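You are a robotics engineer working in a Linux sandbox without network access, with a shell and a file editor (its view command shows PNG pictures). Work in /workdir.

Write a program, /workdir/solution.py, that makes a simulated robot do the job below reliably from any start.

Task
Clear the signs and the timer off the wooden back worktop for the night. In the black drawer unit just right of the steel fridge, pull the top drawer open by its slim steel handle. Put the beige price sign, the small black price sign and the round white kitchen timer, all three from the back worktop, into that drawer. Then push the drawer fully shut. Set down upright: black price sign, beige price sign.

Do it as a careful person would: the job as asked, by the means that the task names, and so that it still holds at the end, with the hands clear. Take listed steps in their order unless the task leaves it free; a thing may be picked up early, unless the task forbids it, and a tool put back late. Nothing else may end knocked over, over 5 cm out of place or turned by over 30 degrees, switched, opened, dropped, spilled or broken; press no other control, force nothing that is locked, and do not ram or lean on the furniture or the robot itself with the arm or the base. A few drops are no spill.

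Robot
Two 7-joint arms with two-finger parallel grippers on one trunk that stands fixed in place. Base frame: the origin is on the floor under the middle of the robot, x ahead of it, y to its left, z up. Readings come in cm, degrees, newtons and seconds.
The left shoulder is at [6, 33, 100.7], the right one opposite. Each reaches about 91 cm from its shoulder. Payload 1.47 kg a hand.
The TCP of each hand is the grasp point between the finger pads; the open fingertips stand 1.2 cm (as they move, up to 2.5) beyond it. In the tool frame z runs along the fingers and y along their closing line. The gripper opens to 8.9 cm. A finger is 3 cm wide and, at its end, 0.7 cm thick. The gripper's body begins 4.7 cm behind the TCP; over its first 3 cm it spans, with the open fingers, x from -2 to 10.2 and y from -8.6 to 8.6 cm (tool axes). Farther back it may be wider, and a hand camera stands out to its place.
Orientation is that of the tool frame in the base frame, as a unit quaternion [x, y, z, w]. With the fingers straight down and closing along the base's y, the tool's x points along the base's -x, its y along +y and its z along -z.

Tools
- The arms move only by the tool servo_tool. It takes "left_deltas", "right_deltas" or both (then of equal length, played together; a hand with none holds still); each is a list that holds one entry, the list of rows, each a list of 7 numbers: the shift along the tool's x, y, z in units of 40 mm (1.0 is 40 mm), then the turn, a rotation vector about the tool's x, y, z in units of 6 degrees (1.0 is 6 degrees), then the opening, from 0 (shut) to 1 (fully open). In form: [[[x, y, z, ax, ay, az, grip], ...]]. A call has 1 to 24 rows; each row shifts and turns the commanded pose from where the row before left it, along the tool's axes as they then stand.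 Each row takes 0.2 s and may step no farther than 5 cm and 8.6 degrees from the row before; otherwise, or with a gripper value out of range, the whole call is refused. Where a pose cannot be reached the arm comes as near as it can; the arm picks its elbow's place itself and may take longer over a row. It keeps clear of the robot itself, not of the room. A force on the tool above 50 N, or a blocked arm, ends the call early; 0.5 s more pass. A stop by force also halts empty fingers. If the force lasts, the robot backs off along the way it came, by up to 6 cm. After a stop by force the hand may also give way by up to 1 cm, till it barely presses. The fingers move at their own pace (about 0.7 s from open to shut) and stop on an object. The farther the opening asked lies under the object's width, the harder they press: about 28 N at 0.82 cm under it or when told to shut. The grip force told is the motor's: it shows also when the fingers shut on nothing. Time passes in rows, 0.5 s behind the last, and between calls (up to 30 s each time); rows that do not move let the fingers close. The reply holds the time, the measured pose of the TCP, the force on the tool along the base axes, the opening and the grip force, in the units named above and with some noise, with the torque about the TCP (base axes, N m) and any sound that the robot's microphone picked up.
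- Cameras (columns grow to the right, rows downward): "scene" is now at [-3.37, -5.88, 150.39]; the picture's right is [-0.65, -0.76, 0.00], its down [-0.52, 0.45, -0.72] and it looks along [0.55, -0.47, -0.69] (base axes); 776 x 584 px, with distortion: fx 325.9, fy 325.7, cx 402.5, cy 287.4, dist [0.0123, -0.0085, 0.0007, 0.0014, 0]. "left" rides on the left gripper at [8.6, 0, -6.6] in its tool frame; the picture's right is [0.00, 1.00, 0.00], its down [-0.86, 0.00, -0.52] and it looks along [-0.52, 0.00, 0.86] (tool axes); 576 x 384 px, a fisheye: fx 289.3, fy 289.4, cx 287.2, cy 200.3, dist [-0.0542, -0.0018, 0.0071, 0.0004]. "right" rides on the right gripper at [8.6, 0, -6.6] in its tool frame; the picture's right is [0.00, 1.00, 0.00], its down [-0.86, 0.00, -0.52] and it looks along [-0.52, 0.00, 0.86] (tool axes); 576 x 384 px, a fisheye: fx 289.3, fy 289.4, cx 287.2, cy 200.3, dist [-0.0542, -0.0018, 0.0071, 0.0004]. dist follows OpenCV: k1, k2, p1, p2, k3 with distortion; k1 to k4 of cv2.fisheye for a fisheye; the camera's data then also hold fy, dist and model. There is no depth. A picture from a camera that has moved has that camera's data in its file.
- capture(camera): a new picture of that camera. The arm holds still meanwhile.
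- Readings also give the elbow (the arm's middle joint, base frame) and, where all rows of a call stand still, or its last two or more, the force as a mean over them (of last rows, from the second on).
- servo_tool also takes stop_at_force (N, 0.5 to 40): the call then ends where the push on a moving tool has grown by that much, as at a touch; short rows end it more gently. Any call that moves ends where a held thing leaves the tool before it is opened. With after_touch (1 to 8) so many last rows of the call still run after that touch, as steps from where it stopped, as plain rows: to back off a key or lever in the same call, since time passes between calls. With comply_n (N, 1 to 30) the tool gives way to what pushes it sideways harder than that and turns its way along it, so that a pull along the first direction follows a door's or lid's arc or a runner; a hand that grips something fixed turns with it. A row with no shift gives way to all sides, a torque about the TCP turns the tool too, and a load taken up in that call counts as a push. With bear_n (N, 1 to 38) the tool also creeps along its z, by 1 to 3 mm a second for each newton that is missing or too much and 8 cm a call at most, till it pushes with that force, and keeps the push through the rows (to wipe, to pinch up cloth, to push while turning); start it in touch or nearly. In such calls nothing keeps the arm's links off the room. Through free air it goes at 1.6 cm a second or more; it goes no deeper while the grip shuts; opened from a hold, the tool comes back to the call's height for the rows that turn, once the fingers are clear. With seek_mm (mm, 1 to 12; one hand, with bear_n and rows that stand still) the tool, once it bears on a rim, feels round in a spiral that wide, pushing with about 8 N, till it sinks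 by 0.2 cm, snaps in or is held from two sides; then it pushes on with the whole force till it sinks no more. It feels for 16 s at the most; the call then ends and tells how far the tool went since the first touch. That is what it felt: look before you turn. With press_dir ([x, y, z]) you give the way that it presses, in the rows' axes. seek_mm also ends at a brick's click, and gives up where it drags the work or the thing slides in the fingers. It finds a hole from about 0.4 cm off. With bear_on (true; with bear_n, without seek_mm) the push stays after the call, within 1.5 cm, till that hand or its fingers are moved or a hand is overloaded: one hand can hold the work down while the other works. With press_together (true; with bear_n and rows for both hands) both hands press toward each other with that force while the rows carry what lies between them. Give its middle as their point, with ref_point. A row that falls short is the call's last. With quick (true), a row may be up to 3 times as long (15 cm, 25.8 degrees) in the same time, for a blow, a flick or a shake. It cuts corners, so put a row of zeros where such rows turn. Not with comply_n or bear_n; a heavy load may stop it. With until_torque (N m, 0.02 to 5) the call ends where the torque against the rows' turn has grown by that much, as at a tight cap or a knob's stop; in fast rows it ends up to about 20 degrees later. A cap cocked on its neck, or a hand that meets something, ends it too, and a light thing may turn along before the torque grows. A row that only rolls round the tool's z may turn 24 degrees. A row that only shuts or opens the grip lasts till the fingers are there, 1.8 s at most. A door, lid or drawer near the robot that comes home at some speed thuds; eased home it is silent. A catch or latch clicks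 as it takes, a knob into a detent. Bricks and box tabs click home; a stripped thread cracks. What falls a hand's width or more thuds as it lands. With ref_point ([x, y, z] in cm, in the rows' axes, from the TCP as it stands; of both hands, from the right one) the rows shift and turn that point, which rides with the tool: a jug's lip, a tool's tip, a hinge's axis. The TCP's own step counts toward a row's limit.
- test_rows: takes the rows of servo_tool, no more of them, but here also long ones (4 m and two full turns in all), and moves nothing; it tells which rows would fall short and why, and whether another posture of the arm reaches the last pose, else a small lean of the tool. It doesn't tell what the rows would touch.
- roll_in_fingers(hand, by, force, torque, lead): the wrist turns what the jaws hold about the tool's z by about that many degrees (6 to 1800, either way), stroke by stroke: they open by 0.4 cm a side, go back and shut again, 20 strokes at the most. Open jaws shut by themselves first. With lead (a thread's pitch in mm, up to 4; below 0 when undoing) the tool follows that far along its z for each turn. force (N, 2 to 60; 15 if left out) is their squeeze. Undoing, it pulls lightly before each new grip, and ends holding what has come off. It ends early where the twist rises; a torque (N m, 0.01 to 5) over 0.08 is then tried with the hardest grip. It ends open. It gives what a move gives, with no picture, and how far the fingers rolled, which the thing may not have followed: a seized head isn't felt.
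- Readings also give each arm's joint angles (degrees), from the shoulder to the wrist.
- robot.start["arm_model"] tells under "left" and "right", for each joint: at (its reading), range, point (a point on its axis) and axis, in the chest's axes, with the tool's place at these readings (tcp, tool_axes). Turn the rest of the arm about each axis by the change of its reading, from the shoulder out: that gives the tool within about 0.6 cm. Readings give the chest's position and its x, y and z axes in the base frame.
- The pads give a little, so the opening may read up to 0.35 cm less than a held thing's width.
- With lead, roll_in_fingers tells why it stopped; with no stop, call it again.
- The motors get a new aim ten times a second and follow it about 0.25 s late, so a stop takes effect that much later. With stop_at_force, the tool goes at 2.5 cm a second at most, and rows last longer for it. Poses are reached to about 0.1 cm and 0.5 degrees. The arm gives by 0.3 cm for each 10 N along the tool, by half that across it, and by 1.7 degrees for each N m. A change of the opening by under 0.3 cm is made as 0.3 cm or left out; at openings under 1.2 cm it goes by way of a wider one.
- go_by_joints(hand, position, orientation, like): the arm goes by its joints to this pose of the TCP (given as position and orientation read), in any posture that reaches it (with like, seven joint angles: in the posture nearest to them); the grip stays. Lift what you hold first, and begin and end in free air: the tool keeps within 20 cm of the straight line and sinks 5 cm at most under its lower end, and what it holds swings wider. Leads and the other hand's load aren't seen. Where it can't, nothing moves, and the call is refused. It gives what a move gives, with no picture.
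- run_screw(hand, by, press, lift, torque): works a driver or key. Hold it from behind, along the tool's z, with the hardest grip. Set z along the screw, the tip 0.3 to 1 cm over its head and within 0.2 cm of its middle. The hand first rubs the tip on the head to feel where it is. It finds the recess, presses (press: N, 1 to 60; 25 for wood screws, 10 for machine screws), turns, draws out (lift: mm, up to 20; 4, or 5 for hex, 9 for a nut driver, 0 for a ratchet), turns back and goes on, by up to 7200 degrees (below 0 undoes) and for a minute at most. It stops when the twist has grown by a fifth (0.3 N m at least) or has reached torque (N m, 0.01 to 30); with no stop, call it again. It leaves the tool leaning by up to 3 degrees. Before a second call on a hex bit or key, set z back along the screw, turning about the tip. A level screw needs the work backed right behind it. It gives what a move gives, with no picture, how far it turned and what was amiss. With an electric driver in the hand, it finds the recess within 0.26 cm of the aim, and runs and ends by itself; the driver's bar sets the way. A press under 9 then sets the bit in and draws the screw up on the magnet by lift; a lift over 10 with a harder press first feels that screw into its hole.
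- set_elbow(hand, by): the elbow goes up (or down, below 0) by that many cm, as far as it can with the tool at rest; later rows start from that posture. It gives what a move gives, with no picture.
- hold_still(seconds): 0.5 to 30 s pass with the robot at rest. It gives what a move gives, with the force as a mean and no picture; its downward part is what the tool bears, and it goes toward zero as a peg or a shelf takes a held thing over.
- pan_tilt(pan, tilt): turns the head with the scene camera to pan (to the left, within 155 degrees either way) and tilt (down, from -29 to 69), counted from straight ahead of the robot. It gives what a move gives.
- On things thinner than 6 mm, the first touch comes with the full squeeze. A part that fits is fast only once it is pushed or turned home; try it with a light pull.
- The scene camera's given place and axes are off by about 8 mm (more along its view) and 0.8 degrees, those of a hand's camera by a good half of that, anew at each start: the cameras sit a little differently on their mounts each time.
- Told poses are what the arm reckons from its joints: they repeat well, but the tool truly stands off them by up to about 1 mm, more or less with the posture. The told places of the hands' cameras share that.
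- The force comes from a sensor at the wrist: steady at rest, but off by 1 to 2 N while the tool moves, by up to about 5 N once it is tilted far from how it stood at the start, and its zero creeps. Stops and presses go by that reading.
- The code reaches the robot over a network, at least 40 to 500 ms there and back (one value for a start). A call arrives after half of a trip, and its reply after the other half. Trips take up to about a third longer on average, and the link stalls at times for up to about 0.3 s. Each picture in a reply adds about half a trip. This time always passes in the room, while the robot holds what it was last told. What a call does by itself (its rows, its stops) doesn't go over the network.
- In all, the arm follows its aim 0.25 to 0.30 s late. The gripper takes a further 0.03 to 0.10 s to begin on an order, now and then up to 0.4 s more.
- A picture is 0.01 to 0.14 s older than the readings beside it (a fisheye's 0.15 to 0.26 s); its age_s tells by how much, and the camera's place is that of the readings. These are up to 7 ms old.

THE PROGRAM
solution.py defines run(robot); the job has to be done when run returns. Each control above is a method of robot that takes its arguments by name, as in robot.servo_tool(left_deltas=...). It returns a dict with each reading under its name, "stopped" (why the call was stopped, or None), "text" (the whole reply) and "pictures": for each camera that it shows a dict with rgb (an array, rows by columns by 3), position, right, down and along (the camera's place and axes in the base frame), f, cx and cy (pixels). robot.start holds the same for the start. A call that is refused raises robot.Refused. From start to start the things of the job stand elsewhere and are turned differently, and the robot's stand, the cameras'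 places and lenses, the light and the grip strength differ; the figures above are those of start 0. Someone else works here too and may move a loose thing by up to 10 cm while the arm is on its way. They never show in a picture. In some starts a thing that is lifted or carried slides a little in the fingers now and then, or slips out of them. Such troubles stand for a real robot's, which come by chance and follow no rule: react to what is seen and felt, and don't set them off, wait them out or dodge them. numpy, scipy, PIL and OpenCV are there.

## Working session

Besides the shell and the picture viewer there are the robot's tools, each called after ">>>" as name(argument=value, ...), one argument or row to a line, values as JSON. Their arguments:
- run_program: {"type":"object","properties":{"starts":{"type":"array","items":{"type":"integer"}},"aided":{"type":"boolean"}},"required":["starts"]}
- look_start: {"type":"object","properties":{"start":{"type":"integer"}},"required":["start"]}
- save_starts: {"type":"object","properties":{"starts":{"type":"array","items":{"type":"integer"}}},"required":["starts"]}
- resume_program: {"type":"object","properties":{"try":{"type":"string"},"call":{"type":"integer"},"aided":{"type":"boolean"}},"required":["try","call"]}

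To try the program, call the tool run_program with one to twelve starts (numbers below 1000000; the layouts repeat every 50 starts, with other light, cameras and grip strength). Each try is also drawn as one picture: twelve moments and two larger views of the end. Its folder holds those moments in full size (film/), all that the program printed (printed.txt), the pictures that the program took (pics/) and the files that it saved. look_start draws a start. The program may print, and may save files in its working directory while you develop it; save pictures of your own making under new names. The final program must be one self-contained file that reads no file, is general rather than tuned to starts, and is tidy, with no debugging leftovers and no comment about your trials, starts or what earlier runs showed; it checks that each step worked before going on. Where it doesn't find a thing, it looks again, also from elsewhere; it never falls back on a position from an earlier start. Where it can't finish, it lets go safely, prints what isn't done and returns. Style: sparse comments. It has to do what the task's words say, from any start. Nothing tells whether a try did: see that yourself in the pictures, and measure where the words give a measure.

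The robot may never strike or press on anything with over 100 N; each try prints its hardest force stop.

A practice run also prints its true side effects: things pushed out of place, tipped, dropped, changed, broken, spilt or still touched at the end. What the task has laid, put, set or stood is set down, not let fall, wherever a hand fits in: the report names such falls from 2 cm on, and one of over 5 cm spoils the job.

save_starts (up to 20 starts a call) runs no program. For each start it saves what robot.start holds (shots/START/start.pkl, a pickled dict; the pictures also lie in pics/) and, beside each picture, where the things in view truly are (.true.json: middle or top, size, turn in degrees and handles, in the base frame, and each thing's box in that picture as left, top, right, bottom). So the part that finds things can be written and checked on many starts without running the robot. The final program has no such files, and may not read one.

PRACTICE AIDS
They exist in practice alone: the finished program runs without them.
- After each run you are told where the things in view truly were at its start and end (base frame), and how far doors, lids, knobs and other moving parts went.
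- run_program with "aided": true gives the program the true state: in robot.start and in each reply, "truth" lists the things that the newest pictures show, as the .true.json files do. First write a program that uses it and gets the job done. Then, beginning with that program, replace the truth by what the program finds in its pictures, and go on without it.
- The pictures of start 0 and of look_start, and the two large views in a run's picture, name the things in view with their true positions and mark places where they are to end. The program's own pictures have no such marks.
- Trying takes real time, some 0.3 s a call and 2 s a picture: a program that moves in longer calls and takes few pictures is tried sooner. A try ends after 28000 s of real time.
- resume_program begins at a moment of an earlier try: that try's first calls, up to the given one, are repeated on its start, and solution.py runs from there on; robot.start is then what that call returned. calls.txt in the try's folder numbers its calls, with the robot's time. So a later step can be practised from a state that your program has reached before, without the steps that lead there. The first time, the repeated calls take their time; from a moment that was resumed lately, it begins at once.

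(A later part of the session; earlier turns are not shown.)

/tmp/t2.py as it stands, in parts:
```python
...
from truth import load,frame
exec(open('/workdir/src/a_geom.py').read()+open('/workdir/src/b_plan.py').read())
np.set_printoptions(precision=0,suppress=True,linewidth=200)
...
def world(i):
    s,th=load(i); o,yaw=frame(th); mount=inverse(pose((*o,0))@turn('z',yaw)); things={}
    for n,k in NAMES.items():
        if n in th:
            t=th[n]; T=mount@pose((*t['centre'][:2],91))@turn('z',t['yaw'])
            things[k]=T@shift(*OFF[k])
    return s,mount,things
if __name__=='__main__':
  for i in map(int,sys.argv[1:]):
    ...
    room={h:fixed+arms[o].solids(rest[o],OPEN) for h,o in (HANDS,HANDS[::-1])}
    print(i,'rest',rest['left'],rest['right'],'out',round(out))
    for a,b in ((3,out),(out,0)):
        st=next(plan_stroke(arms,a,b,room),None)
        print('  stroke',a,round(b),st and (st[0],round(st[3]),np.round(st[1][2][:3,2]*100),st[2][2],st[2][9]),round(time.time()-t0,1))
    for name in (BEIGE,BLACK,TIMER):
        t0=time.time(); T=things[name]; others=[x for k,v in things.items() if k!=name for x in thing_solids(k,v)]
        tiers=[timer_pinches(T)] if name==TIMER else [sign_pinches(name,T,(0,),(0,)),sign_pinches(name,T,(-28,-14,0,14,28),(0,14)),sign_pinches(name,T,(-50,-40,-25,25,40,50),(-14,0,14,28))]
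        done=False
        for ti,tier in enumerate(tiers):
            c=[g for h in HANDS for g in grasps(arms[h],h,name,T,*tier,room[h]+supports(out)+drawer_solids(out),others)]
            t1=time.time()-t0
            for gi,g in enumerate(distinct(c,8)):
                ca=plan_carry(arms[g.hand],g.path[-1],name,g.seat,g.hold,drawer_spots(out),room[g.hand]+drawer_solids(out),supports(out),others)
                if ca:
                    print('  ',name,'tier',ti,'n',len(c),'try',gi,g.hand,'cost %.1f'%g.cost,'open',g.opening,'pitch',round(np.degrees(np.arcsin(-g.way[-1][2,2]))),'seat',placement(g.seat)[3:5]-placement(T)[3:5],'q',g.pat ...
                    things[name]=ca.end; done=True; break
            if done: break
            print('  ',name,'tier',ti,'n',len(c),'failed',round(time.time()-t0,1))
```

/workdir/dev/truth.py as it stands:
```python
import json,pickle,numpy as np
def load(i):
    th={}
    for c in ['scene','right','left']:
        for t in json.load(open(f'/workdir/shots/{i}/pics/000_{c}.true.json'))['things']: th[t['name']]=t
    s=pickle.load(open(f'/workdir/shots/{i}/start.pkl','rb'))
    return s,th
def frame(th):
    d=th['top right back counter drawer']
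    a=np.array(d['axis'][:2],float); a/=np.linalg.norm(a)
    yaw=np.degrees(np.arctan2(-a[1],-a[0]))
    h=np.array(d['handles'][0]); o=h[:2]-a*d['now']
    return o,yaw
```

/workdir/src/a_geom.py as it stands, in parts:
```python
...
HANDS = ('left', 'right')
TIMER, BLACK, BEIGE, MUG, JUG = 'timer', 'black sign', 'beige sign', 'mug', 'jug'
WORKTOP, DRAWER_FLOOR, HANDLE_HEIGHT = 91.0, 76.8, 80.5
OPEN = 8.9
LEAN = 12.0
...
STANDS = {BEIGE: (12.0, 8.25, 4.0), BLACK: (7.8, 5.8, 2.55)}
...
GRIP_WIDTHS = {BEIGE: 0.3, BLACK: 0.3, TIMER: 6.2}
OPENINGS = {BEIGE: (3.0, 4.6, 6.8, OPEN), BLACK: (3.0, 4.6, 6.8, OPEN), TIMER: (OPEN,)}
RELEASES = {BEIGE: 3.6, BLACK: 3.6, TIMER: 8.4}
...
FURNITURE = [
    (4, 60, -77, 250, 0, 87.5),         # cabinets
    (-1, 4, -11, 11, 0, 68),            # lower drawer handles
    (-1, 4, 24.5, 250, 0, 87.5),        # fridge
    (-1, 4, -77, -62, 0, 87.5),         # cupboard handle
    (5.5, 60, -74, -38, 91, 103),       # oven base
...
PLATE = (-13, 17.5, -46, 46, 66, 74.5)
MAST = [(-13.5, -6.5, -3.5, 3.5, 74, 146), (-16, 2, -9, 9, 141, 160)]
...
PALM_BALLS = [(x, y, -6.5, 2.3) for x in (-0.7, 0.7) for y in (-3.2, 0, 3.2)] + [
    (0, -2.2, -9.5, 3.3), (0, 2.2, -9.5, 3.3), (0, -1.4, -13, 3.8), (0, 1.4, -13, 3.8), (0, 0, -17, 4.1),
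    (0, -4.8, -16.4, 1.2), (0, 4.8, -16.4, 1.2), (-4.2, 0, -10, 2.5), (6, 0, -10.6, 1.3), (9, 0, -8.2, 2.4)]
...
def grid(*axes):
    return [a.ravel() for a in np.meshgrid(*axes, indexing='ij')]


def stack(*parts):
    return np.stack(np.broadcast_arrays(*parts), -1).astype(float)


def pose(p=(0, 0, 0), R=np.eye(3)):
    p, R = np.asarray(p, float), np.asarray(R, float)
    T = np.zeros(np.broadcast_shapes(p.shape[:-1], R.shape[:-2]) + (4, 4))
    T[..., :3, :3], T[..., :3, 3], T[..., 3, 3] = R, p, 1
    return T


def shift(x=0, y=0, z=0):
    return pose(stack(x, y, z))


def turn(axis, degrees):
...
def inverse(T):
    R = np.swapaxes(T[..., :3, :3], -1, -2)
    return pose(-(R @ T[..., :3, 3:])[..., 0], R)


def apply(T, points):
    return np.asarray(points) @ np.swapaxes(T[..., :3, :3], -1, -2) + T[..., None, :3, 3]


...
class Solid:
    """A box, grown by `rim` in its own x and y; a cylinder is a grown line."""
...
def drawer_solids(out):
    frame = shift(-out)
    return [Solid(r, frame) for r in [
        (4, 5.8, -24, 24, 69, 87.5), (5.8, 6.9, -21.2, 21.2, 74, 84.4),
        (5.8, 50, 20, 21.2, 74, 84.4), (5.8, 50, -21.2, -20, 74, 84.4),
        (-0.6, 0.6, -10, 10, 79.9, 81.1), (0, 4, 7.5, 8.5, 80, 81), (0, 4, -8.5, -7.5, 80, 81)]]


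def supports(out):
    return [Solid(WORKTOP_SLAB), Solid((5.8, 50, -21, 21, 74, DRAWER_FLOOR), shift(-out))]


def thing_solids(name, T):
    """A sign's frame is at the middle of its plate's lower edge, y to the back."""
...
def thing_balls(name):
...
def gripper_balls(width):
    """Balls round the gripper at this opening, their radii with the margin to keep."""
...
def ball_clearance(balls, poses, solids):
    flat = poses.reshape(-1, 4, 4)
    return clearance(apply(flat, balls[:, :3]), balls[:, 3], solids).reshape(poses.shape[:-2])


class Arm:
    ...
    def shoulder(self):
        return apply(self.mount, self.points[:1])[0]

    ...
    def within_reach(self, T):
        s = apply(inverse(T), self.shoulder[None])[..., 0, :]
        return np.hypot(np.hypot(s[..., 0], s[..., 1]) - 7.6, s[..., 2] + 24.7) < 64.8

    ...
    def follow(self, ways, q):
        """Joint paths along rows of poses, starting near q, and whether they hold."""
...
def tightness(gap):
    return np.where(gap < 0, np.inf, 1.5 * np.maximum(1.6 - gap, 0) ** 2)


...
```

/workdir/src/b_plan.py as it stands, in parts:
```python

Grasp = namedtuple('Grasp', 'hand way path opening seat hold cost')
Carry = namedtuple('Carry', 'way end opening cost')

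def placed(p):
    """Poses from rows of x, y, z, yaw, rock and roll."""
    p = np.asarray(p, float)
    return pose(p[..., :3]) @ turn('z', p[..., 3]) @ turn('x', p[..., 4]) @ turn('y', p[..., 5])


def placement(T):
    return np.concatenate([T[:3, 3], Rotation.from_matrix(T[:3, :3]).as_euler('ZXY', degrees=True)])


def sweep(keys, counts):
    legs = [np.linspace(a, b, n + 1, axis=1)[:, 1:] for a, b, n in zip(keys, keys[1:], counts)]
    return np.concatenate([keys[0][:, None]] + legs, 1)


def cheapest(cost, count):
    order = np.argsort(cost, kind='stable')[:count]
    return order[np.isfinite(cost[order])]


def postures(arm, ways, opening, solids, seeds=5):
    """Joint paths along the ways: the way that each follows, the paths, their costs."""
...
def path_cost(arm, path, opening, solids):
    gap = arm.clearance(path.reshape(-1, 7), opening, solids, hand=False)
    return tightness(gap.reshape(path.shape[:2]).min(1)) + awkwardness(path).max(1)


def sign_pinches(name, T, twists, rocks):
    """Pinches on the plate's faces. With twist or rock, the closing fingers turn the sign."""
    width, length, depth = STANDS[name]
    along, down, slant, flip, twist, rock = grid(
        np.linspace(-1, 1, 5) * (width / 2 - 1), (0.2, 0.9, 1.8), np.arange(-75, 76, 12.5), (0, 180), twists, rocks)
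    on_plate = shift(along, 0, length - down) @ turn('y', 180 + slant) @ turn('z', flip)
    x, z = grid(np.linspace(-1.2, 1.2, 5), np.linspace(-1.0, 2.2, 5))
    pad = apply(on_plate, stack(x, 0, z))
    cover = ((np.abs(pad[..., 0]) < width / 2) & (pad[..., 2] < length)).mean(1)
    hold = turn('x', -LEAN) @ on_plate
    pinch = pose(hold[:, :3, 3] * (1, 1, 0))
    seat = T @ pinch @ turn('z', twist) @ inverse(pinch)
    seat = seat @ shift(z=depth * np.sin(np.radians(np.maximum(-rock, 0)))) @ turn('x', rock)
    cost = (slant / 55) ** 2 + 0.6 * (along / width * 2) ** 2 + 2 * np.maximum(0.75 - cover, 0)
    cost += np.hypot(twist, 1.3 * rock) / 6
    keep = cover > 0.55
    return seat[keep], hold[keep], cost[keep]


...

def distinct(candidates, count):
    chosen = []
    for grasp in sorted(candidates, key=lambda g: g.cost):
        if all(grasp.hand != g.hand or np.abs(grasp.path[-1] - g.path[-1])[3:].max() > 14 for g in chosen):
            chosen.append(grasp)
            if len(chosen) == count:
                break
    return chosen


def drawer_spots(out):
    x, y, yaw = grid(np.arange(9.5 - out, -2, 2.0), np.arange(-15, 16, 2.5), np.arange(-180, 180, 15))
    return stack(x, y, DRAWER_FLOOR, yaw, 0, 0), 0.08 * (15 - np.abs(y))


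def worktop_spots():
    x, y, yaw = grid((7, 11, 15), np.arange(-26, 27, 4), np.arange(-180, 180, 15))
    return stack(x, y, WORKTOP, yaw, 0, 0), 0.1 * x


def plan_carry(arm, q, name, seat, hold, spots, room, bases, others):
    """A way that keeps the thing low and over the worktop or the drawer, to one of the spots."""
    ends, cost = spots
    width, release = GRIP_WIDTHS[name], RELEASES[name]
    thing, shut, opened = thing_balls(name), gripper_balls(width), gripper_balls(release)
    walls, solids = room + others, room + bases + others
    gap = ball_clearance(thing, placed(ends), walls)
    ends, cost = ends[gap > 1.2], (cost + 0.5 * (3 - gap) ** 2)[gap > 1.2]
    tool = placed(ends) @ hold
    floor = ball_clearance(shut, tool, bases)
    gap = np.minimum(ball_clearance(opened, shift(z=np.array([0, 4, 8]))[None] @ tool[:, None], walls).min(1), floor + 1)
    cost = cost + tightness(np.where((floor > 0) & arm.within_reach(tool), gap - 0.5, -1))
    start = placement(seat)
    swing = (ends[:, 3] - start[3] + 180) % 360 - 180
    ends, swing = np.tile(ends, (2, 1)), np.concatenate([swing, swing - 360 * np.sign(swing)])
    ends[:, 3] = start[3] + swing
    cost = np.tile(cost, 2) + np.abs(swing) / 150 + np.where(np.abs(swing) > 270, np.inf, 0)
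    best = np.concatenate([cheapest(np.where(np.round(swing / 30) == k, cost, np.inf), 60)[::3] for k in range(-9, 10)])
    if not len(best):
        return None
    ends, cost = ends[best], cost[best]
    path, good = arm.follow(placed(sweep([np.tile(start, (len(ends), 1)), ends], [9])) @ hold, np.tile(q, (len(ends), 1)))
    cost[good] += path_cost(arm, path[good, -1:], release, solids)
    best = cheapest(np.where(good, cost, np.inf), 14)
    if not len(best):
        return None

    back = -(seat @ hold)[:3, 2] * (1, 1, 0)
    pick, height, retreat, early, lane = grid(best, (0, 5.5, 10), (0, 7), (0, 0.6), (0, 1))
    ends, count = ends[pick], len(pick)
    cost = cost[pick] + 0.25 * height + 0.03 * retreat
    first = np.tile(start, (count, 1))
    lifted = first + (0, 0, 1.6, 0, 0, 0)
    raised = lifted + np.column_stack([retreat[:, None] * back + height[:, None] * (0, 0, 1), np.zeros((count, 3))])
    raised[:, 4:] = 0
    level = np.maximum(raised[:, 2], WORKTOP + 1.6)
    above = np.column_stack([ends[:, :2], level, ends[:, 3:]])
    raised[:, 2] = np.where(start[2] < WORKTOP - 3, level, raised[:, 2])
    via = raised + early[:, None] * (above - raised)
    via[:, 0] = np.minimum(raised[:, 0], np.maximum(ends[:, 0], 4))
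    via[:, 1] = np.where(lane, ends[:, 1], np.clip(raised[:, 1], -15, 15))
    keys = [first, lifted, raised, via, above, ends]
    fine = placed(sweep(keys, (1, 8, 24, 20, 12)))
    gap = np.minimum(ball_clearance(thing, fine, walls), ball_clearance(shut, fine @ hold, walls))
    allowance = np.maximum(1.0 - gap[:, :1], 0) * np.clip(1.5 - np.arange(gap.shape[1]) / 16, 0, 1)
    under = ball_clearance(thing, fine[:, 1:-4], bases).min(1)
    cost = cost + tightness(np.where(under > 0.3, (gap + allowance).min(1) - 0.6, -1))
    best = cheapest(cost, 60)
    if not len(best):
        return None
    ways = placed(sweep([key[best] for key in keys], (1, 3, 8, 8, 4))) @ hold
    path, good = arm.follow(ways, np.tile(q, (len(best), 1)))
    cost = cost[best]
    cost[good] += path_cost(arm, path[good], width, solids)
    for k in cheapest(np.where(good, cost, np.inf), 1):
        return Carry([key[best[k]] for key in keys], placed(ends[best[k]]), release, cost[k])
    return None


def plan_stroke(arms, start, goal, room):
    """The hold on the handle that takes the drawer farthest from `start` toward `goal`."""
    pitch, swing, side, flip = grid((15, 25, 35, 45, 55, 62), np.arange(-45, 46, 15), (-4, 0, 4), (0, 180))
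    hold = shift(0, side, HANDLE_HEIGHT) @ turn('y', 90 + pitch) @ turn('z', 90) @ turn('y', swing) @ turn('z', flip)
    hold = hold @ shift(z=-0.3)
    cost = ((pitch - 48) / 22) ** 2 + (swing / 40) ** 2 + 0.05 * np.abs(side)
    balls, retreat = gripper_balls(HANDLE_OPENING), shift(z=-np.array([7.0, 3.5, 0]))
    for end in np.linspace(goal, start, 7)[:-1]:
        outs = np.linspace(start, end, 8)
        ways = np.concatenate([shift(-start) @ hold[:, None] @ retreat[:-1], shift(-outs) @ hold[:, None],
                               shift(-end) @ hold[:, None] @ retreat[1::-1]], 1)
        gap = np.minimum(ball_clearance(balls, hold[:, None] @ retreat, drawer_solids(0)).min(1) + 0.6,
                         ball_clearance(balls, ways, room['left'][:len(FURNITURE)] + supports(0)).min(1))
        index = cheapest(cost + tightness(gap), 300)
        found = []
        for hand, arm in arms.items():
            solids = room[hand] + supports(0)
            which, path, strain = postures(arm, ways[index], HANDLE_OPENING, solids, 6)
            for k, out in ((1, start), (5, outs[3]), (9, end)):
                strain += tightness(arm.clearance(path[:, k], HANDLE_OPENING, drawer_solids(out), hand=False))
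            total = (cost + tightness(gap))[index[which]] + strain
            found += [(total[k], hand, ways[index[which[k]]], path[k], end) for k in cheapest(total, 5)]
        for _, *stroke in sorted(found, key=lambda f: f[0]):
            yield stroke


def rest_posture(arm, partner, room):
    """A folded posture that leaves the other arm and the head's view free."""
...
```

```bash
cd /workdir; python3 - <<'E'
p='/workdir/src/b_plan.py'; s=open(p).read()
old=s[s.index("def sign_pinches("):s.index("def distinct(")]
new='''def sign_pinches(name, T, twists, rocks, arm):
    """Pinches on the plate's faces: the sign's and the tool's poses and the opening, stage by stage.

    Where the arm cannot line up with the plate, the closing fingers twist the sign
    on the worktop or rock it over the edge of its foot, and the hand goes with it.
    """
    width, length, depth = STANDS[name]
    along, down, slant, flip, twist, rock = grid(
        np.linspace(-1, 1, 5) * (width / 2 - 1), (0.2, 0.9, 1.8), np.arange(-75, 76, 12.5), (0, 180), twists, rocks)
    on_plate = shift(along, 0, length - down) @ turn('y', 180 + slant) @ turn('z', flip)
    x, z = grid(np.linspace(-1.2, 1.2, 5), np.linspace(-1.0, 2.2, 5))
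    pad = apply(on_plate, stack(x, 0, z))
    cover = ((np.abs(pad[..., 0]) < width / 2) & (pad[..., 2] < length)).mean(1)
    hold = turn('x', -LEAN) @ on_plate
    part, heel = np.linspace(0, 1, 7)[:, None], depth * (rock < 0)
    stages = T @ shift(along, 1) @ turn('z', part * twist) @ shift(-along, heel - 1)
    stages = np.swapaxes(stages @ turn('x', part * rock) @ shift(y=-heel), 0, 1)
    off_middle = np.abs(along) / width * 2
    cost = (slant / 55) ** 2 + 0.6 * off_middle ** 2 + 2 * np.maximum(0.75 - cover, 0)
    cost += np.hypot(twist, rock) / 7 + (twist / 22) ** 2 * off_middle
    keep = (cover > 0.55) & arm.within_reach(stages[:, -1] @ hold)
    stages, hold, cost, along = stages[keep], hold[keep], cost[keep], along[keep]

    plates = stages @ turn('x', -LEAN)
    edge = (plates @ shift(along, 0, length)[:, None])[..., :3, 3]
    tools = pose(edge - edge[:, -1:]) @ (stages[:, -1] @ hold)[:, None]
    plates = inverse(tools) @ plates
    x, z = grid((-1.9, 0, 1.9), np.arange(-3.0, 2.6, 0.5))
    normal, origin = plates[..., None, :3, 1], plates[..., None, :3, 3]
    y = ((normal * (origin - stack(x, 0, z))).sum(-1)) / normal[..., 1]
    hit = (stack(x, y, z) - origin) @ plates[..., :3, :3]
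    between = (np.abs(hit[..., 0]) < width / 2 + 0.3) & (hit[..., 2] < length + 0.3)
    low, high = np.where(between, y, 9).min(-1), np.where(between, y, -9).max(-1)
    cost[(high < low).any(1)] = np.inf
    return stages, tools @ shift(y=(low + high) / 2), high - low + 0.6, cost


def timer_pinches(T):
    heading, slant, back, height = grid(np.arange(0, 360, 10), np.arange(-70, 71, 10), (0, 0.6, 1.2), (2.3, 2.8, 3.3))
    tools = T @ shift(z=height) @ turn('z', heading) @ turn('y', 180 + slant) @ shift(z=-back)
    cost = (slant / 55) ** 2 + 0.5 * back + 0.5 * np.abs(height - 2.8)
    tools = np.repeat(tools[:, None], 3, 1)
    return np.broadcast_to(T, tools.shape), tools, np.full(tools.shape[:2], 7.0), cost


def grasps(arm, hand, name, pinches, room, bases, others):
    """The pinches that the arm can make, each with its way in from free air."""
    stages, tools, spans, cost = pinches
    if not len(cost):
        return []
    T, walls, solids = stages[0, 0], room + others, room + bases + others
    up = (T @ turn('x', -LEAN))[:3, 2] if name in STANDS else np.array([0, 0, 1.0])
    rise, back = np.array([5.5, 5.5, 5.5, 3.7, 1.8, 0]), np.array([5, 2.5, 0, 0, 0, 0])
    ways = np.concatenate([pose(rise[:, None] * up) @ tools[:, :1] @ shift(z=-back), tools[:, -1:]], 1)
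    index = np.nonzero(arm.within_reach(ways).all(1) & np.isfinite(cost))[0]
    hold = inverse(stages[:, -1]) @ tools[:, -1]
    shut = gripper_balls(GRIP_WIDTHS[name])
    palm = ball_clearance(shut[-len(PALM_BALLS):], hold[index], thing_solids(name, np.eye(4))) + 1.0
    gap = np.minimum(ball_clearance(shut, tools[index, -1], solids), palm)
    index, gap = index[gap > 0], gap[gap > 0]
    swept = ball_clearance(thing_balls(name), stages[index, ::2], walls)
    gap = np.minimum(gap, np.where(swept < swept[:, :1] - 0.1, swept, 3).min(1))
    found = []
    for opening in OPENINGS[name]:
        fits = (gap > 0) & (spans[index, 0] < opening) & (spans[index, 0] > opening - 5)
        some, balls = index[fits], gripper_balls(opening)
        around = np.minimum(ball_clearance(balls, ways[some, :-1], walls).min(1),
                            ball_clearance(balls, ways[some, -2], bases) * 3)
        inside = ball_clearance(balls[:-len(PALM_BALLS)], ways[some, :-1], thing_solids(name, T)).min(1)
        total = cost[some] + tightness(np.minimum(gap[fits], around)) + tightness(inside + 0.1) + 0.05 * opening
        best = cheapest(total, 480)
        best = np.concatenate([best[:100], best[100::5]])
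        which, path, strain = postures(arm, ways[some[best], ::-1], opening, solids)
        total = total[best[which]] + strain
        for k in cheapest(total, 300):
            i = some[best[which[k]]]
            found.append(Grasp(hand, ways[i, :-1], path[k, ::-1], opening, tools[i], spans[i],
                               stages[i, -1], hold[i], total[k]))
    return found


'''
s=s.replace(old,new).replace("'hand way path opening seat hold cost'","'hand way path opening closing spans seat hold cost'")
old=s[s.index("def worktop_spots("):s.index("def plan_carry(")]
new='''def worktop_spots(name, arms):
    """Places near the front where a thing can be taken afresh from above."""
    x, y, yaw = grid((6.5, 10, 14, 18), np.arange(-27, 34, 4), np.arange(-180, 180, 15))
    costs = []
    for arm in arms.values():
        dx, dy = x - arm.shoulder[0], y - arm.shoulder[1]
        across = np.abs(np.sin(np.arctan2(dy, dx) - np.radians(yaw))) * (name in STANDS)
        costs.append(np.maximum(np.hypot(dx, dy) - 60, 0) * (0.15 + 0.4 * across))
    return stack(x, y, WORKTOP, yaw, 0, 0), np.min(costs, 0) + 0.2 * np.maximum(-18 - y, 0)


'''
s=s.replace(old,new)
s=s.replace("""    via[:, 0] = np.minimum(raised[:, 0], np.maximum(ends[:, 0], 4))
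    via[:, 1] = np.where(lane, ends[:, 1], np.clip(raised[:, 1], -15, 15))
""","""    via[:, 0] = np.minimum(raised[:, 0], np.maximum(ends[:, 0], 4))
    via[:, 1] = np.where(lane, ends[:, 1], np.clip(raised[:, 1], -15, 15))
""")
open(p,'w').write(s)
p='/tmp/t2.py'; s=open(p).read()
s=s[:s.index("    for a,b in ((3,out)")]+'''    for name in (BEIGE,BLACK,TIMER):
      for rep in range(2):
        t0=time.time(); T=things[name]; others=[x for k,v in things.items() if k!=name for x in thing_solids(k,v)]
        TIERS=[((0,),(0,)),((-30,-15,0,15,30),(-24,-12,0,12,24)),((-45,-30,-15,0,15,30,45),(-48,-36,36,46,56,64))]
        best=None; c=[]
        for ti,tier in enumerate(TIERS[:1 if name==TIMER else 3]):
            if best and best[0]<(0,5,9)[ti]: break
            c=[g for h in HANDS for g in grasps(arms[h],h,name,timer_pinches(T) if name==TIMER else sign_pinches(name,T,*tier,arms[h]),room[h]+drawer_solids(out),supports(out),others)]
            for gi,g in enumerate(distinct(c,5)):
                for stage,(spots,extra) in enumerate(((drawer_spots(out),0),(worktop_spots(name,arms),4))):
                    if best and best[0]<g.cost+extra+1.5: continue
                    ca=plan_carry(arms[g.hand],g.path[-1],name,g.seat,g.hold,spots,room[g.hand]+drawer_solids(out),supports(out),others)
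                    if ca and (not best or g.cost+0.6*ca.cost+extra<best[0]): best=(g.cost+0.6*ca.cost+extra,g,ca,ti,gi,stage)
        if not best: print(i,name,'FAILED',len(c)); break
        _,g,ca,ti,gi,stage=best
        print(i,name,'tier',ti,'try',gi,'STAGE' if stage else '',g.hand,'cost %.1f'%g.cost,'open',g.opening,'span %.1f'%g.spans[0],'pitch',round(np.degrees(np.arcsin(-g.way[-1][2,2]))),'seat',(placement(g.seat)[3:5]-placement(T)[3:5]+180)%360-180,'q',g.path[-1],'carry %.1f'%ca.cost,ca.way[-1][:4],'h',round(ca.way[3][2]-91),'t %.1f'%(time.time()-t0))
        things[name]=ca.end
        if not stage: break
'''
s=s.replace("    print(i,'rest'","    0 and print(i,'rest'")
open(p,'w').write(s)
E
export OMP_NUM_THREADS=1 OPENBLAS_NUM_THREADS=1; (python3 /tmp/t2.py $(seq 0 14) > /tmp/o1.txt 2>&1 &  python3 /tmp/t2.py $(seq 15 29) > /tmp/o2.txt 2>&1; wait); cat /tmp/o1.txt /tmp/o2.txt | sed 's/array//g; s/  */ /g' | grep -v "tier 0 try . [lr][a-z]* cost [012]\.. .* carry [0-4]\." | cut -c1-190
```

```text
2 beige sign FAILED 222
2 black sign tier 1 try 1 right cost 4.5 open 6.8 span 2.5 pitch 40 seat [-15. 12.] q [ 19. 45. 2. 70. 52. 32. -72.] carry 2.1 [-16. 12. 77. -75.] h 2 t 2.5
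2 timer tier 0 try 0 right cost 3.0 open 8.9 span 7.0 pitch 50 seat [0. 0.] q [ 40. 57. -44. 56. -4. 66. -101.] carry 2.2 [-10. -12. 77. 105.] h 2 t 1.0
5 beige sign FAILED 1944
5 black sign tier 1 try 0 left cost 2.5 open 4.6 span 1.5 pitch 65 seat [ 0. 12.] q [ 17. 33. -0. 75. 27. 73. -97.] carry 1.1 [ -14. 12. 77. -135.] h 2 t 6.1
6 beige sign FAILED 1935
7 black sign tier 0 try 4 left cost 3.1 open 4.6 span 0.6 pitch 27 seat [0. 0.] q [ 35. 63. -23. 47. 90. 38. -70.] carry 5.3 [ -8. -15. 77. -60.] h 2 t 4.1
7 timer tier 0 try 0 right cost 2.9 open 8.9 span 7.0 pitch 50 seat [0. 0.] q [ 11. 45. -1. 62. -41. 76. -79.] carry 5.5 [-4. -5. 77. 45.] h 2 t 4.0
8 timer tier 0 try 0 STAGE right cost 3.0 open 8.9 span 7.0 pitch 40 seat [0. 0.] q [ 29. 61. -24. 50. -18. 32. 53.] carry 1.4 [ 10. 5. 91. -75.] h 2 t 1.5
9 black sign tier 1 try 0 right cost 4.1 open 4.6 span 1.4 pitch 28 seat [ 0. 12.] q [-15. 55. 4. 56. 68. 48. -95.] carry 3.6 [-14. 12. 77. -90.] h 2 t 5.4
10 black sign tier 1 try 2 right cost 5.9 open 4.6 span 1.8 pitch 53 seat [-15. 12.] q [ 37. 59. -29. 47. 26. 41. -1.] carry 3.1 [ -6. -2. 77. -165.] h 2 t 3.5
13 beige sign tier 1 try 1 right cost 9.1 open 8.9 span 4.5 pitch 27 seat [-30. 24.] q [ 46. 56. -28. 68. 40. -1. -27.] carry 6.2 [-12. 0. 77. -90.] h 7 t 10.5
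17 beige sign FAILED 146
18 beige sign tier 1 try 0 right cost 3.2 open 4.6 span 1.3 pitch 56 seat [ 0. -12.] q [ 6. 34. -15. 77. -21. 47. 11.] carry 1.8 [-10. -12. 77. -45.] h 2 t 5.0
23 beige sign FAILED 415
24 beige sign FAILED 1734
26 beige sign tier 1 try 0 left cost 10.2 open 6.8 span 3.6 pitch 27 seat [30. 24.] q [ 13. 50. 16. 64. 62. 36. -105.] carry 5.6 [-12. -5. 77. -90.] h 7 t 12.5
27 beige sign FAILED 1858
27 timer tier 0 try 0 right cost 2.5 open 8.9 span 7.0 pitch 60 seat [0. 0.] q [ 31. 56. -35. 52. 7. 57. 48.] carry 5.0 [-10. -12. 77. 105.] h 12 t 5.0
```

```bash
cd /workdir; cat > /tmp/t3.py <<'E'
import sys; sys.argv,args=sys.argv[:1],sys.argv[1:]
src=open('/tmp/t2.py').read().split("if __name__")[0]
src=src.replace("open('/workdir/src/b_plan.py').read()","""open('/workdir/src/b_plan.py').read().replace('''    if not len(best):
        return None
    ends, cost = ends[best]''','''    print('  A',len(best),end='')
    if not len(best):
        return None
    ends, cost = ends[best]''').replace("    best = cheapest(np.where(good, cost, np.inf), 14)","    best = cheapest(np.where(good, cost, np.inf), 14); print(' B',good.sum(),len(best),end='')").replace("    best = cheapest(cost, 60)\\n","    best = cheapest(cost, 60); print(' C',len(best),under.max().round(1),((gap + allowance).min(1)).max().round(1),end='')\\n").replace("    for k in cheapest(np.where(good, cost, np.inf), 1):","    print(' D',good.sum(),np.isfinite(cost[good]).sum(),end='')\\n    for k in cheapest(np.where(good, cost, np.inf), 1):")""")
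exec(src)
i=int(args[0]); name=BEIGE; out=29
s,mount,things=world(i); arms={h:Arm(s,h) for h in HANDS}
for a in arms.values(): a.mount=mount
fixed=[Solid(r) for r in FURNITURE]+[Solid(r,mount) for r in [PLATE]+MAST]
rest={h:rest_posture(arms[h],arms[o],fixed+supports(out)+drawer_solids(out)) for h,o in (HANDS,HANDS[::-1])}
room={h:fixed+arms[o].solids(rest[o],OPEN) for h,o in (HANDS,HANDS[::-1])}
T=things[name]; others=[x for k,v in things.items() if k!=name for x in thing_solids(k,v)]
TIERS=[((0,),(0,)),((-30,-15,0,15,30),(-24,-12,0,12,24)),((-45,-30,-15,0,15,30,45),(-48,-36,36,46,56,64))]
for tier in TIERS:
    c=[g for h in HANDS for g in grasps(arms[h],h,name,sign_pinches(name,T,*tier,arms[h]),room[h]+drawer_solids(out),supports(out),others)]
    for g in distinct(c,5):
        print(g.hand,'%.1f'%g.cost,(placement(g.seat)[3:5]-placement(T)[3:5]+180)%360-180,round(np.degrees(np.arcsin(-g.way[-1][2,2]))),g.path[-1],end='')
        for spots in (drawer_spots(out),worktop_spots(name,arms)):
            ca=plan_carry(arms[g.hand],g.path[-1],name,g.seat,g.hold,spots,room[g.hand]+drawer_solids(out),supports(out),others); print(' ->',ca and round(ca.cost,1),end='')
        print()
E
export OMP_NUM_THREADS=1 OPENBLAS_NUM_THREADS=1; for i in 5 24 2; do echo $i; python3 /tmp/t3.py $i; done
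```

```text
5
left 2.1 [  0. -12.] 63 [28. 41. -0. 65.  9. 48. 98.]  A 308 B 163 14 C 60 1.7 3.0 D 0 0 -> None  A 260 B 118 14 C 60 1.7 3.0 D 0 0 -> None
left 2.1 [  0. -12.] 63 [ 22.  41.   9.  66.   1.  48. -78.]  A 358 B 214 14 C 60 1.7 3.0 D 0 0 -> None  A 258 B 169 14 C 60 1.7 3.0 D 0 0 -> None
left 2.2 [  0. -12.] 66 [ 28.  44.   6.  58. -14.  55. 114.]  A 334 B 187 14 C 60 1.7 3.0 D 0 0 -> None  A 279 B 156 14 C 60 1.7 3.0 D 0 0 -> None
left 2.2 [  0. -12.] 66 [ 27.  44.   7.  58. -15.  55. -66.]  A 332 B 210 14 C 60 1.7 3.0 D 0 0 -> None  A 273 B 156 14 C 60 1.7 3.0 D 0 0 -> None
right 2.3 [  0. -12.] 66 [ 38.  44. -15.  59.  -7.  60. -46.]  A 299 B 139 14 C 60 1.7 3.0 D 0 0 -> None  A 27 B 20 7 C 60 1.7 3.0 D 0 0 -> None
left 5.8 [  0. -36.] 41 [ 31.  28.  -0. 100. -15.   2. -64.]  A 342 B 192 14 C 60 1.7 2.2 D 0 0 -> None  A 268 B 168 14 C 60 1.7 2.2 D 0 0 -> None
left 5.9 [  0. -36.] 41 [ 41.  28.  -9. 101.  10.   2.  96.]  A 349 B 132 14 C 60 1.7 2.2 D 0 0 -> None  A 274 B 140 14 C 60 1.7 2.2 D 0 0 -> None
left 5.9 [  0. -36.] 41 [ 32.  27.  -1. 102. -12.   2. 115.]  A 347 B 106 14 C 60 1.7 2.5 D 0 0 -> None  A 265 B 123 14 C 60 1.7 2.5 D 0 0 -> None
left 6.1 [  0. -36.] 42 [ 30.  27.  -1.  96. -51.  16. -29.]  A 332 B 213 14 C 60 1.7 1.5 D 0 0 -> None  A 273 B 155 14 C 60 1.7 1.5 D 0 0 -> None
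left 6.1 [  0. -36.] 42 [ 43.  28. -16.  98. -36.  12. -38.]  A 332 B 196 14 C 60 1.7 1.5 D 0 0 -> None  A 273 B 152 14 C 60 1.7 1.5 D 0 0 -> None
24
right 6.3 [-15.  24.] 73 [ 56.  51. -65.  72.  54.  68. 105.]  A 344 B 214 14 C 60 1.6 3.0 D 0 0 -> None  A 97 B 25 14 C 60 1.6 3.0 D 0 0 -> None
right 6.5 [30. 24.] 62 [ 26.  35.  -6.  74. -25.  62. 103.]  A 338 B 208 14 C 60 1.6 3.0 D 0 0 -> None  A 111 B 66 14 C 60 1.6 3.0 D 0 0 -> None
right 6.6 [30. 24.] 62 [ 46.  39. -35.  75.  -4.  59.  92.]  A 338 B 209 14 C 60 1.6 3.0 D 0 0 -> None  A 111 B 66 14 C 60 1.6 3.0 D 0 0 -> None
right 6.6 [-15.  24.] 73 [ 38.  39. -28.  70.  23.  58. -60.]  A 326 B 216 14 C 60 1.6 3.0 D 0 0 -> None  A 78 B 43 14 C 60 1.6 3.0 D 0 0 -> None
right 6.7 [30. 24.] 73 [ 32.  35. -19.  74.  -1.  60. -93.]  A 297 B 191 14 C 60 1.6 3.0 D 0 0 -> None  A 96 B 19 14 C 60 1.6 3.0 D 0 0 -> None
right 5.8 [ 0. 36.] 66 [ 28.  27.  -8.  87. -11.  46. -54.]  A 328 B 213 14 C 60 1.6 3.0 D 0 0 -> None  A 92 B 24 13 C 60 1.6 3.0 D 0 0 -> None
right 5.8 [ 0. 36.] 63 [ 24.  29.  -1.  81. -27.  58. 136.]  A 361 B 204 14 C 60 1.6 3.0 D 0 0 -> None  A 111 B 54 14 C 60 1.6 3.0 D 0 0 -> None
right 5.9 [ 0. 36.] 63 [ 25.  29.  -3.  81. -26.  58. -44.]  A 322 B 172 14 C 60 1.6 2.9 D 0 0 -> None  A 103 B 21 14 C 60 1.6 2.9 D 0 0 -> None
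right 5.9 [ 0. 36.] 66 [ 45.  27. -31.  91.   4.  43. 114.]  A 343 B 193 14 C 60 1.6 2.2 D 0 0 -> None  A 100 B 32 14 C 60 1.6 2.2 D 0 0 -> None
right 6.1 [ 0. 36.] 63 [ 50.  38. -36.  77.  -2.  56. 124.]  A 342 B 206 14 C 60 1.6 2.7 D 0 0 -> None  A 111 B 58 14 C 60 1.6 2.7 D 0 0 -> None
2
right 9.6 [-15.  56.] 41 [ 39.  48. -28.  76.  19.  13. -61.]  A 311 B 182 14 C 60 1.5 1.5 D 0 0 -> None  A 84 B 36 14 C 60 1.5 1.5 D 0 0 -> None
right 11.0 [-15.  56.] 45 [ 45.  49. -41.  77.  11.  23. 130.]  A 236 B 71 14 C 0 1.5 -0.7 -> None  A 79 B 10 6 C 0 1.5 -0.7 -> None
right 11.0 [ 0. 64.] 38 [ 42.  45. -34.  82. -24.  16. -30.]  A 362 B 177 14 C 60 1.5 1.4 D 0 0 -> None  A 82 B 2 0 -> None
right 11.1 [ 0. 64.] 38 [ 26.  41. -11.  79. -53.  24. -14.]  A 362 B 177 14 C 60 1.5 1.4 D 0 0 -> None  A 82 B 2 0 -> None
right 11.1 [ 0. 56.] 45 [ 47.  51. -44.  77.  47.  22. -91.]  A 323 B 169 14 C 60 1.5 3.0 D 0 0 -> None  A 90 B 28 14 C 60 1.5 3.0 D 0 0 -> None
```

```bash
cd /workdir; python3 - <<'E'
p='/workdir/src/b_plan.py'; s=open(p).read()
old=s[s.index("def plan_carry("):s.index("def plan_stroke(")]
new='''def plan_carry(arm, q, name, seat, hold, spots, room, bases, others):
    """A way that keeps the thing low and over the worktop or the drawer, to one of the spots.

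    Ways are rows of the tool's place and the thing's yaw, rock and roll.
    """
    width, release = GRIP_WIDTHS[name], RELEASES[name]
    walls, solids, wrist = room + others, room + bases + others, pose(R=hold[:3, :3])
    thing, shut = thing_balls(name), gripper_balls(width)
    ends, cost = spots
    gap = ball_clearance(thing, placed(ends), walls)
    ends, cost = ends[gap > 1.2], (cost + 0.5 * (3 - gap) ** 2)[gap > 1.2]
    tool = placed(ends) @ hold
    ends[:, :3] = tool[:, :3, 3]
    floor = ball_clearance(shut, tool, bases)
    gap = ball_clearance(gripper_balls(release), shift(z=np.array([0, 4, 8])) @ tool[:, None], walls).min(1)
    cost = cost + tightness(np.where((floor > -0.2) & arm.within_reach(tool), gap - 0.5, -1))
    start = np.concatenate([(seat @ hold)[:3, 3], placement(seat)[3:]])
    swing = (ends[:, 3] - start[3] + 180) % 360 - 180
    ends, swing = np.tile(ends, (2, 1)), np.concatenate([swing, swing - 360 * np.sign(swing)])
    ends[:, 3] = start[3] + swing
    cost = np.tile(cost, 2) + np.abs(swing) / 150
    best = np.concatenate([cheapest(np.where(np.round(swing / 30) == k, cost, np.inf), 60)[::4] for k in range(-8, 9)])
    if not len(best):
        return None
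    ends, cost = ends[best], cost[best]
    direct = placed(sweep([np.tile(start, (len(ends), 1)), ends], [9])) @ wrist
    path, good = arm.follow(direct, np.tile(q, (len(ends), 1)))
    cost[good] += path_cost(arm, path[good, -1:], release, solids)
    best = cheapest(np.where(good, cost, np.inf), 30)[::3]
    if not len(best):
        return None

    pick, height, retreat, early, lane = grid(best, (0, 5.5, 10), (0, 8), (0, 0.6), (0, 1))
    ends, cost = ends[pick], cost[pick] + 0.25 * height + 0.03 * retreat
    first = np.tile(start, (len(pick), 1))
    lifted = first + (0, 0, 1.6, 0, 0, 0)
    raised, above = lifted.copy(), ends.copy()
    raised[:, :2] -= retreat[:, None] * (seat @ hold)[:2, 2]
    raised[:, 2] = above[:, 2] = max(WORKTOP + hold[2, 3], start[2]) + 1.8 + height
    via = raised + early[:, None] * (above - raised)
    via[:, 0] = np.minimum(raised[:, 0], np.maximum(ends[:, 0], 4))
    via[:, 1] = np.where(lane, ends[:, 1], np.clip(raised[:, 1], -15, 15))
    keys = [first, lifted, raised, via, above, ends]
    fine = placed(sweep(keys, (1, 8, 22, 18, 10))) @ wrist
    gap = np.minimum(ball_clearance(thing, fine @ inverse(hold), walls), ball_clearance(shut, fine, walls))
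    gap += np.maximum(1.2 - gap[:, :1], 0) * np.clip(1.5 - np.arange(gap.shape[1]) / 16, 0, 1)
    under = ball_clearance(thing, fine[:, 1:-4] @ inverse(hold), bases).min(1)
    cost = cost + tightness(np.where(under > 0.3, gap.min(1) - 0.6, -1))
    for best in np.split(cheapest(cost, len(cost)), [20, 70]):
        if len(best):
            ways = placed(sweep([key[best] for key in keys], (1, 3, 8, 8, 4))) @ wrist
            path, good = arm.follow(ways, np.tile(q, (len(best), 1)))
            total = np.where(good, cost[best], np.inf)
            total[good] += path_cost(arm, path[good], width, solids)
            for k in cheapest(total, 1):
                return Carry(ways[k], ways[k, -1] @ inverse(hold), total[k])
    return None


'''
s=s.replace(old,new).replace("'way end opening cost'","'way end cost'")
open(p,'w').write(s)
p='/tmp/t2.py'; s=open(p).read()
s=s.replace("ca.way[-1][:4],'h',round(ca.way[3][2]-91)","placement(ca.end)[:4],'h',round(ca.way[10][2,3]-g.hold[2,3]-91)")
open(p,'w').write(s)
E
export OMP_NUM_THREADS=1 OPENBLAS_NUM_THREADS=1; (python3 /tmp/t2.py $(seq 0 14) > /tmp/o1.txt 2>&1 &  python3 /tmp/t2.py $(seq 15 29) > /tmp/o2.txt 2>&1; wait); cat /tmp/o1.txt /tmp/o2.txt | sed 's/array//g; s/  */ /g' | grep -v "tier 0 try . [lr][a-z]* cost [012]\.. .* carry [0-4]\." | cut -c1-190
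```

```text
2 beige sign tier 2 try 0 right cost 9.6 open 8.9 span 5.3 pitch 41 seat [-15. 56.] q [ 39. 48. -28. 76. 19. 13. -61.] carry 3.6 [ -16. 10. 77. -105.] h 7 t 1.4
2 black sign tier 1 try 0 right cost 4.4 open 6.8 span 2.6 pitch 53 seat [-15. 12.] q [ 26. 50. -10. 57. 39. 46. 125.] carry 1.5 [ -6. 12. 77. -120.] h 2 t 1.6
2 timer tier 0 try 0 right cost 3.0 open 8.9 span 7.0 pitch 50 seat [0. 0.] q [ 40. 57. -44. 56. -4. 66. -101.] carry 2.1 [ -6. -12. 77. 105.] h 2 t 0.5
5 beige sign tier 1 try 1 left cost 2.1 open 4.6 span 1.4 pitch 63 seat [ 0. -12.] q [ 22. 41. 9. 66. 1. 48. -78.] carry 2.5 [ -7. -10. 77. 105.] h 8 t 4.2
5 black sign tier 1 try 0 left cost 2.5 open 4.6 span 1.5 pitch 65 seat [ 0. 12.] q [ 17. 33. -0. 75. 27. 73. -97.] carry 0.9 [ -16. 12. 77. -135.] h 2 t 4.6
6 beige sign tier 1 try 1 left cost 4.1 open 6.8 span 2.1 pitch 52 seat [ 0. -24.] q [ 17. 47. 15. 62. -3. 35. -87.] carry 2.8 [ -6. 10. 77. 120.] h 8 t 4.7
7 black sign tier 0 try 4 left cost 3.1 open 4.6 span 0.6 pitch 27 seat [0. 0.] q [ 35. 63. -23. 47. 90. 38. -70.] carry 4.2 [ -5. -10. 77. -60.] h 2 t 3.7
8 timer tier 0 try 0 right cost 3.0 open 8.9 span 7.0 pitch 40 seat [0. 0.] q [ 29. 61. -24. 50. -18. 32. 53.] carry 7.0 [ -4. -8. 77. -120.] h 2 t 1.0
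9 black sign tier 1 try 0 right cost 4.1 open 4.6 span 1.4 pitch 28 seat [ 0. 12.] q [-15. 55. 4. 56. 68. 48. -95.] carry 3.6 [-14. 12. 77. -90.] h 2 t 3.1
10 black sign tier 1 try 0 right cost 5.6 open 4.6 span 1.8 pitch 53 seat [-15. 12.] q [ 31. 57. -16. 48. 10. 39. 5.] carry 2.3 [ -5. -8. 77. -165.] h 2 t 1.2
12 black sign tier 0 try 3 right cost 3.0 open 4.6 span 0.6 pitch 27 seat [0. 0.] q [ 13. 61. 28. 52. 44. 42. -73.] carry 4.0 [-18. 2. 77. -75.] h 2 t 4.1
13 beige sign tier 2 try 4 left cost 8.6 open 8.9 span 4.9 pitch 45 seat [ 0. 56.] q [21. 39. -1. 82. 2. 13. 76.] carry 2.5 [ -12. -10. 77. -120.] h 7 t 5.0
17 beige sign tier 2 try 3 left cost 9.8 open 8.9 span 5.7 pitch 45 seat [ 0. 56.] q [ 41. 47. -35. 78. 32. 18. 97.] carry 2.3 [ -18. -10. 77. -105.] h 2 t 4.2
18 beige sign tier 1 try 0 right cost 3.2 open 4.6 span 1.3 pitch 56 seat [ 0. -12.] q [ 6. 34. -15. 77. -21. 47. 11.] carry 1.5 [-10. -12. 77. -30.] h 2 t 3.6
20 timer tier 0 try 1 left cost 2.4 open 8.9 span 7.0 pitch 50 seat [0. 0.] q [ 25. 50. -10. 64. 7. 27. 2.] carry 5.9 [ -6. 0. 77. -135.] h 2 t 1.2
23 beige sign tier 2 try 0 right cost 12.3 open 4.6 span 4.1 pitch 49 seat [ 0. 46.] q [ 33. 29. -17. 83. -22. 98. 11.] carry 2.8 [ -14. 10. 77. -105.] h 2 t 2.1
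24 beige sign tier 1 try 3 right cost 6.6 open 6.8 span 3.2 pitch 73 seat [-15. 24.] q [ 38. 39. -28. 70. 23. 58. -60.] carry 2.8 [-12. -15. 77. -15.] h 7 t 2.9
26 beige sign tier 2 try 0 left cost 9.7 open 8.9 span 5.8 pitch 49 seat [15. 46.] q [ 28. 42. 1. 75. 16. 23. -81.] carry 4.1 [ -16. 10. 77. -120.] h 7 t 5.0
27 beige sign tier 1 try 0 right cost 4.0 open 6.8 span 2.6 pitch 78 seat [ 0. 24.] q [ 26. 33. -6. 73. -7. 67. 144.] carry 0.8 [ -16. -10. 77. -120.] h 2 t 2.1
```

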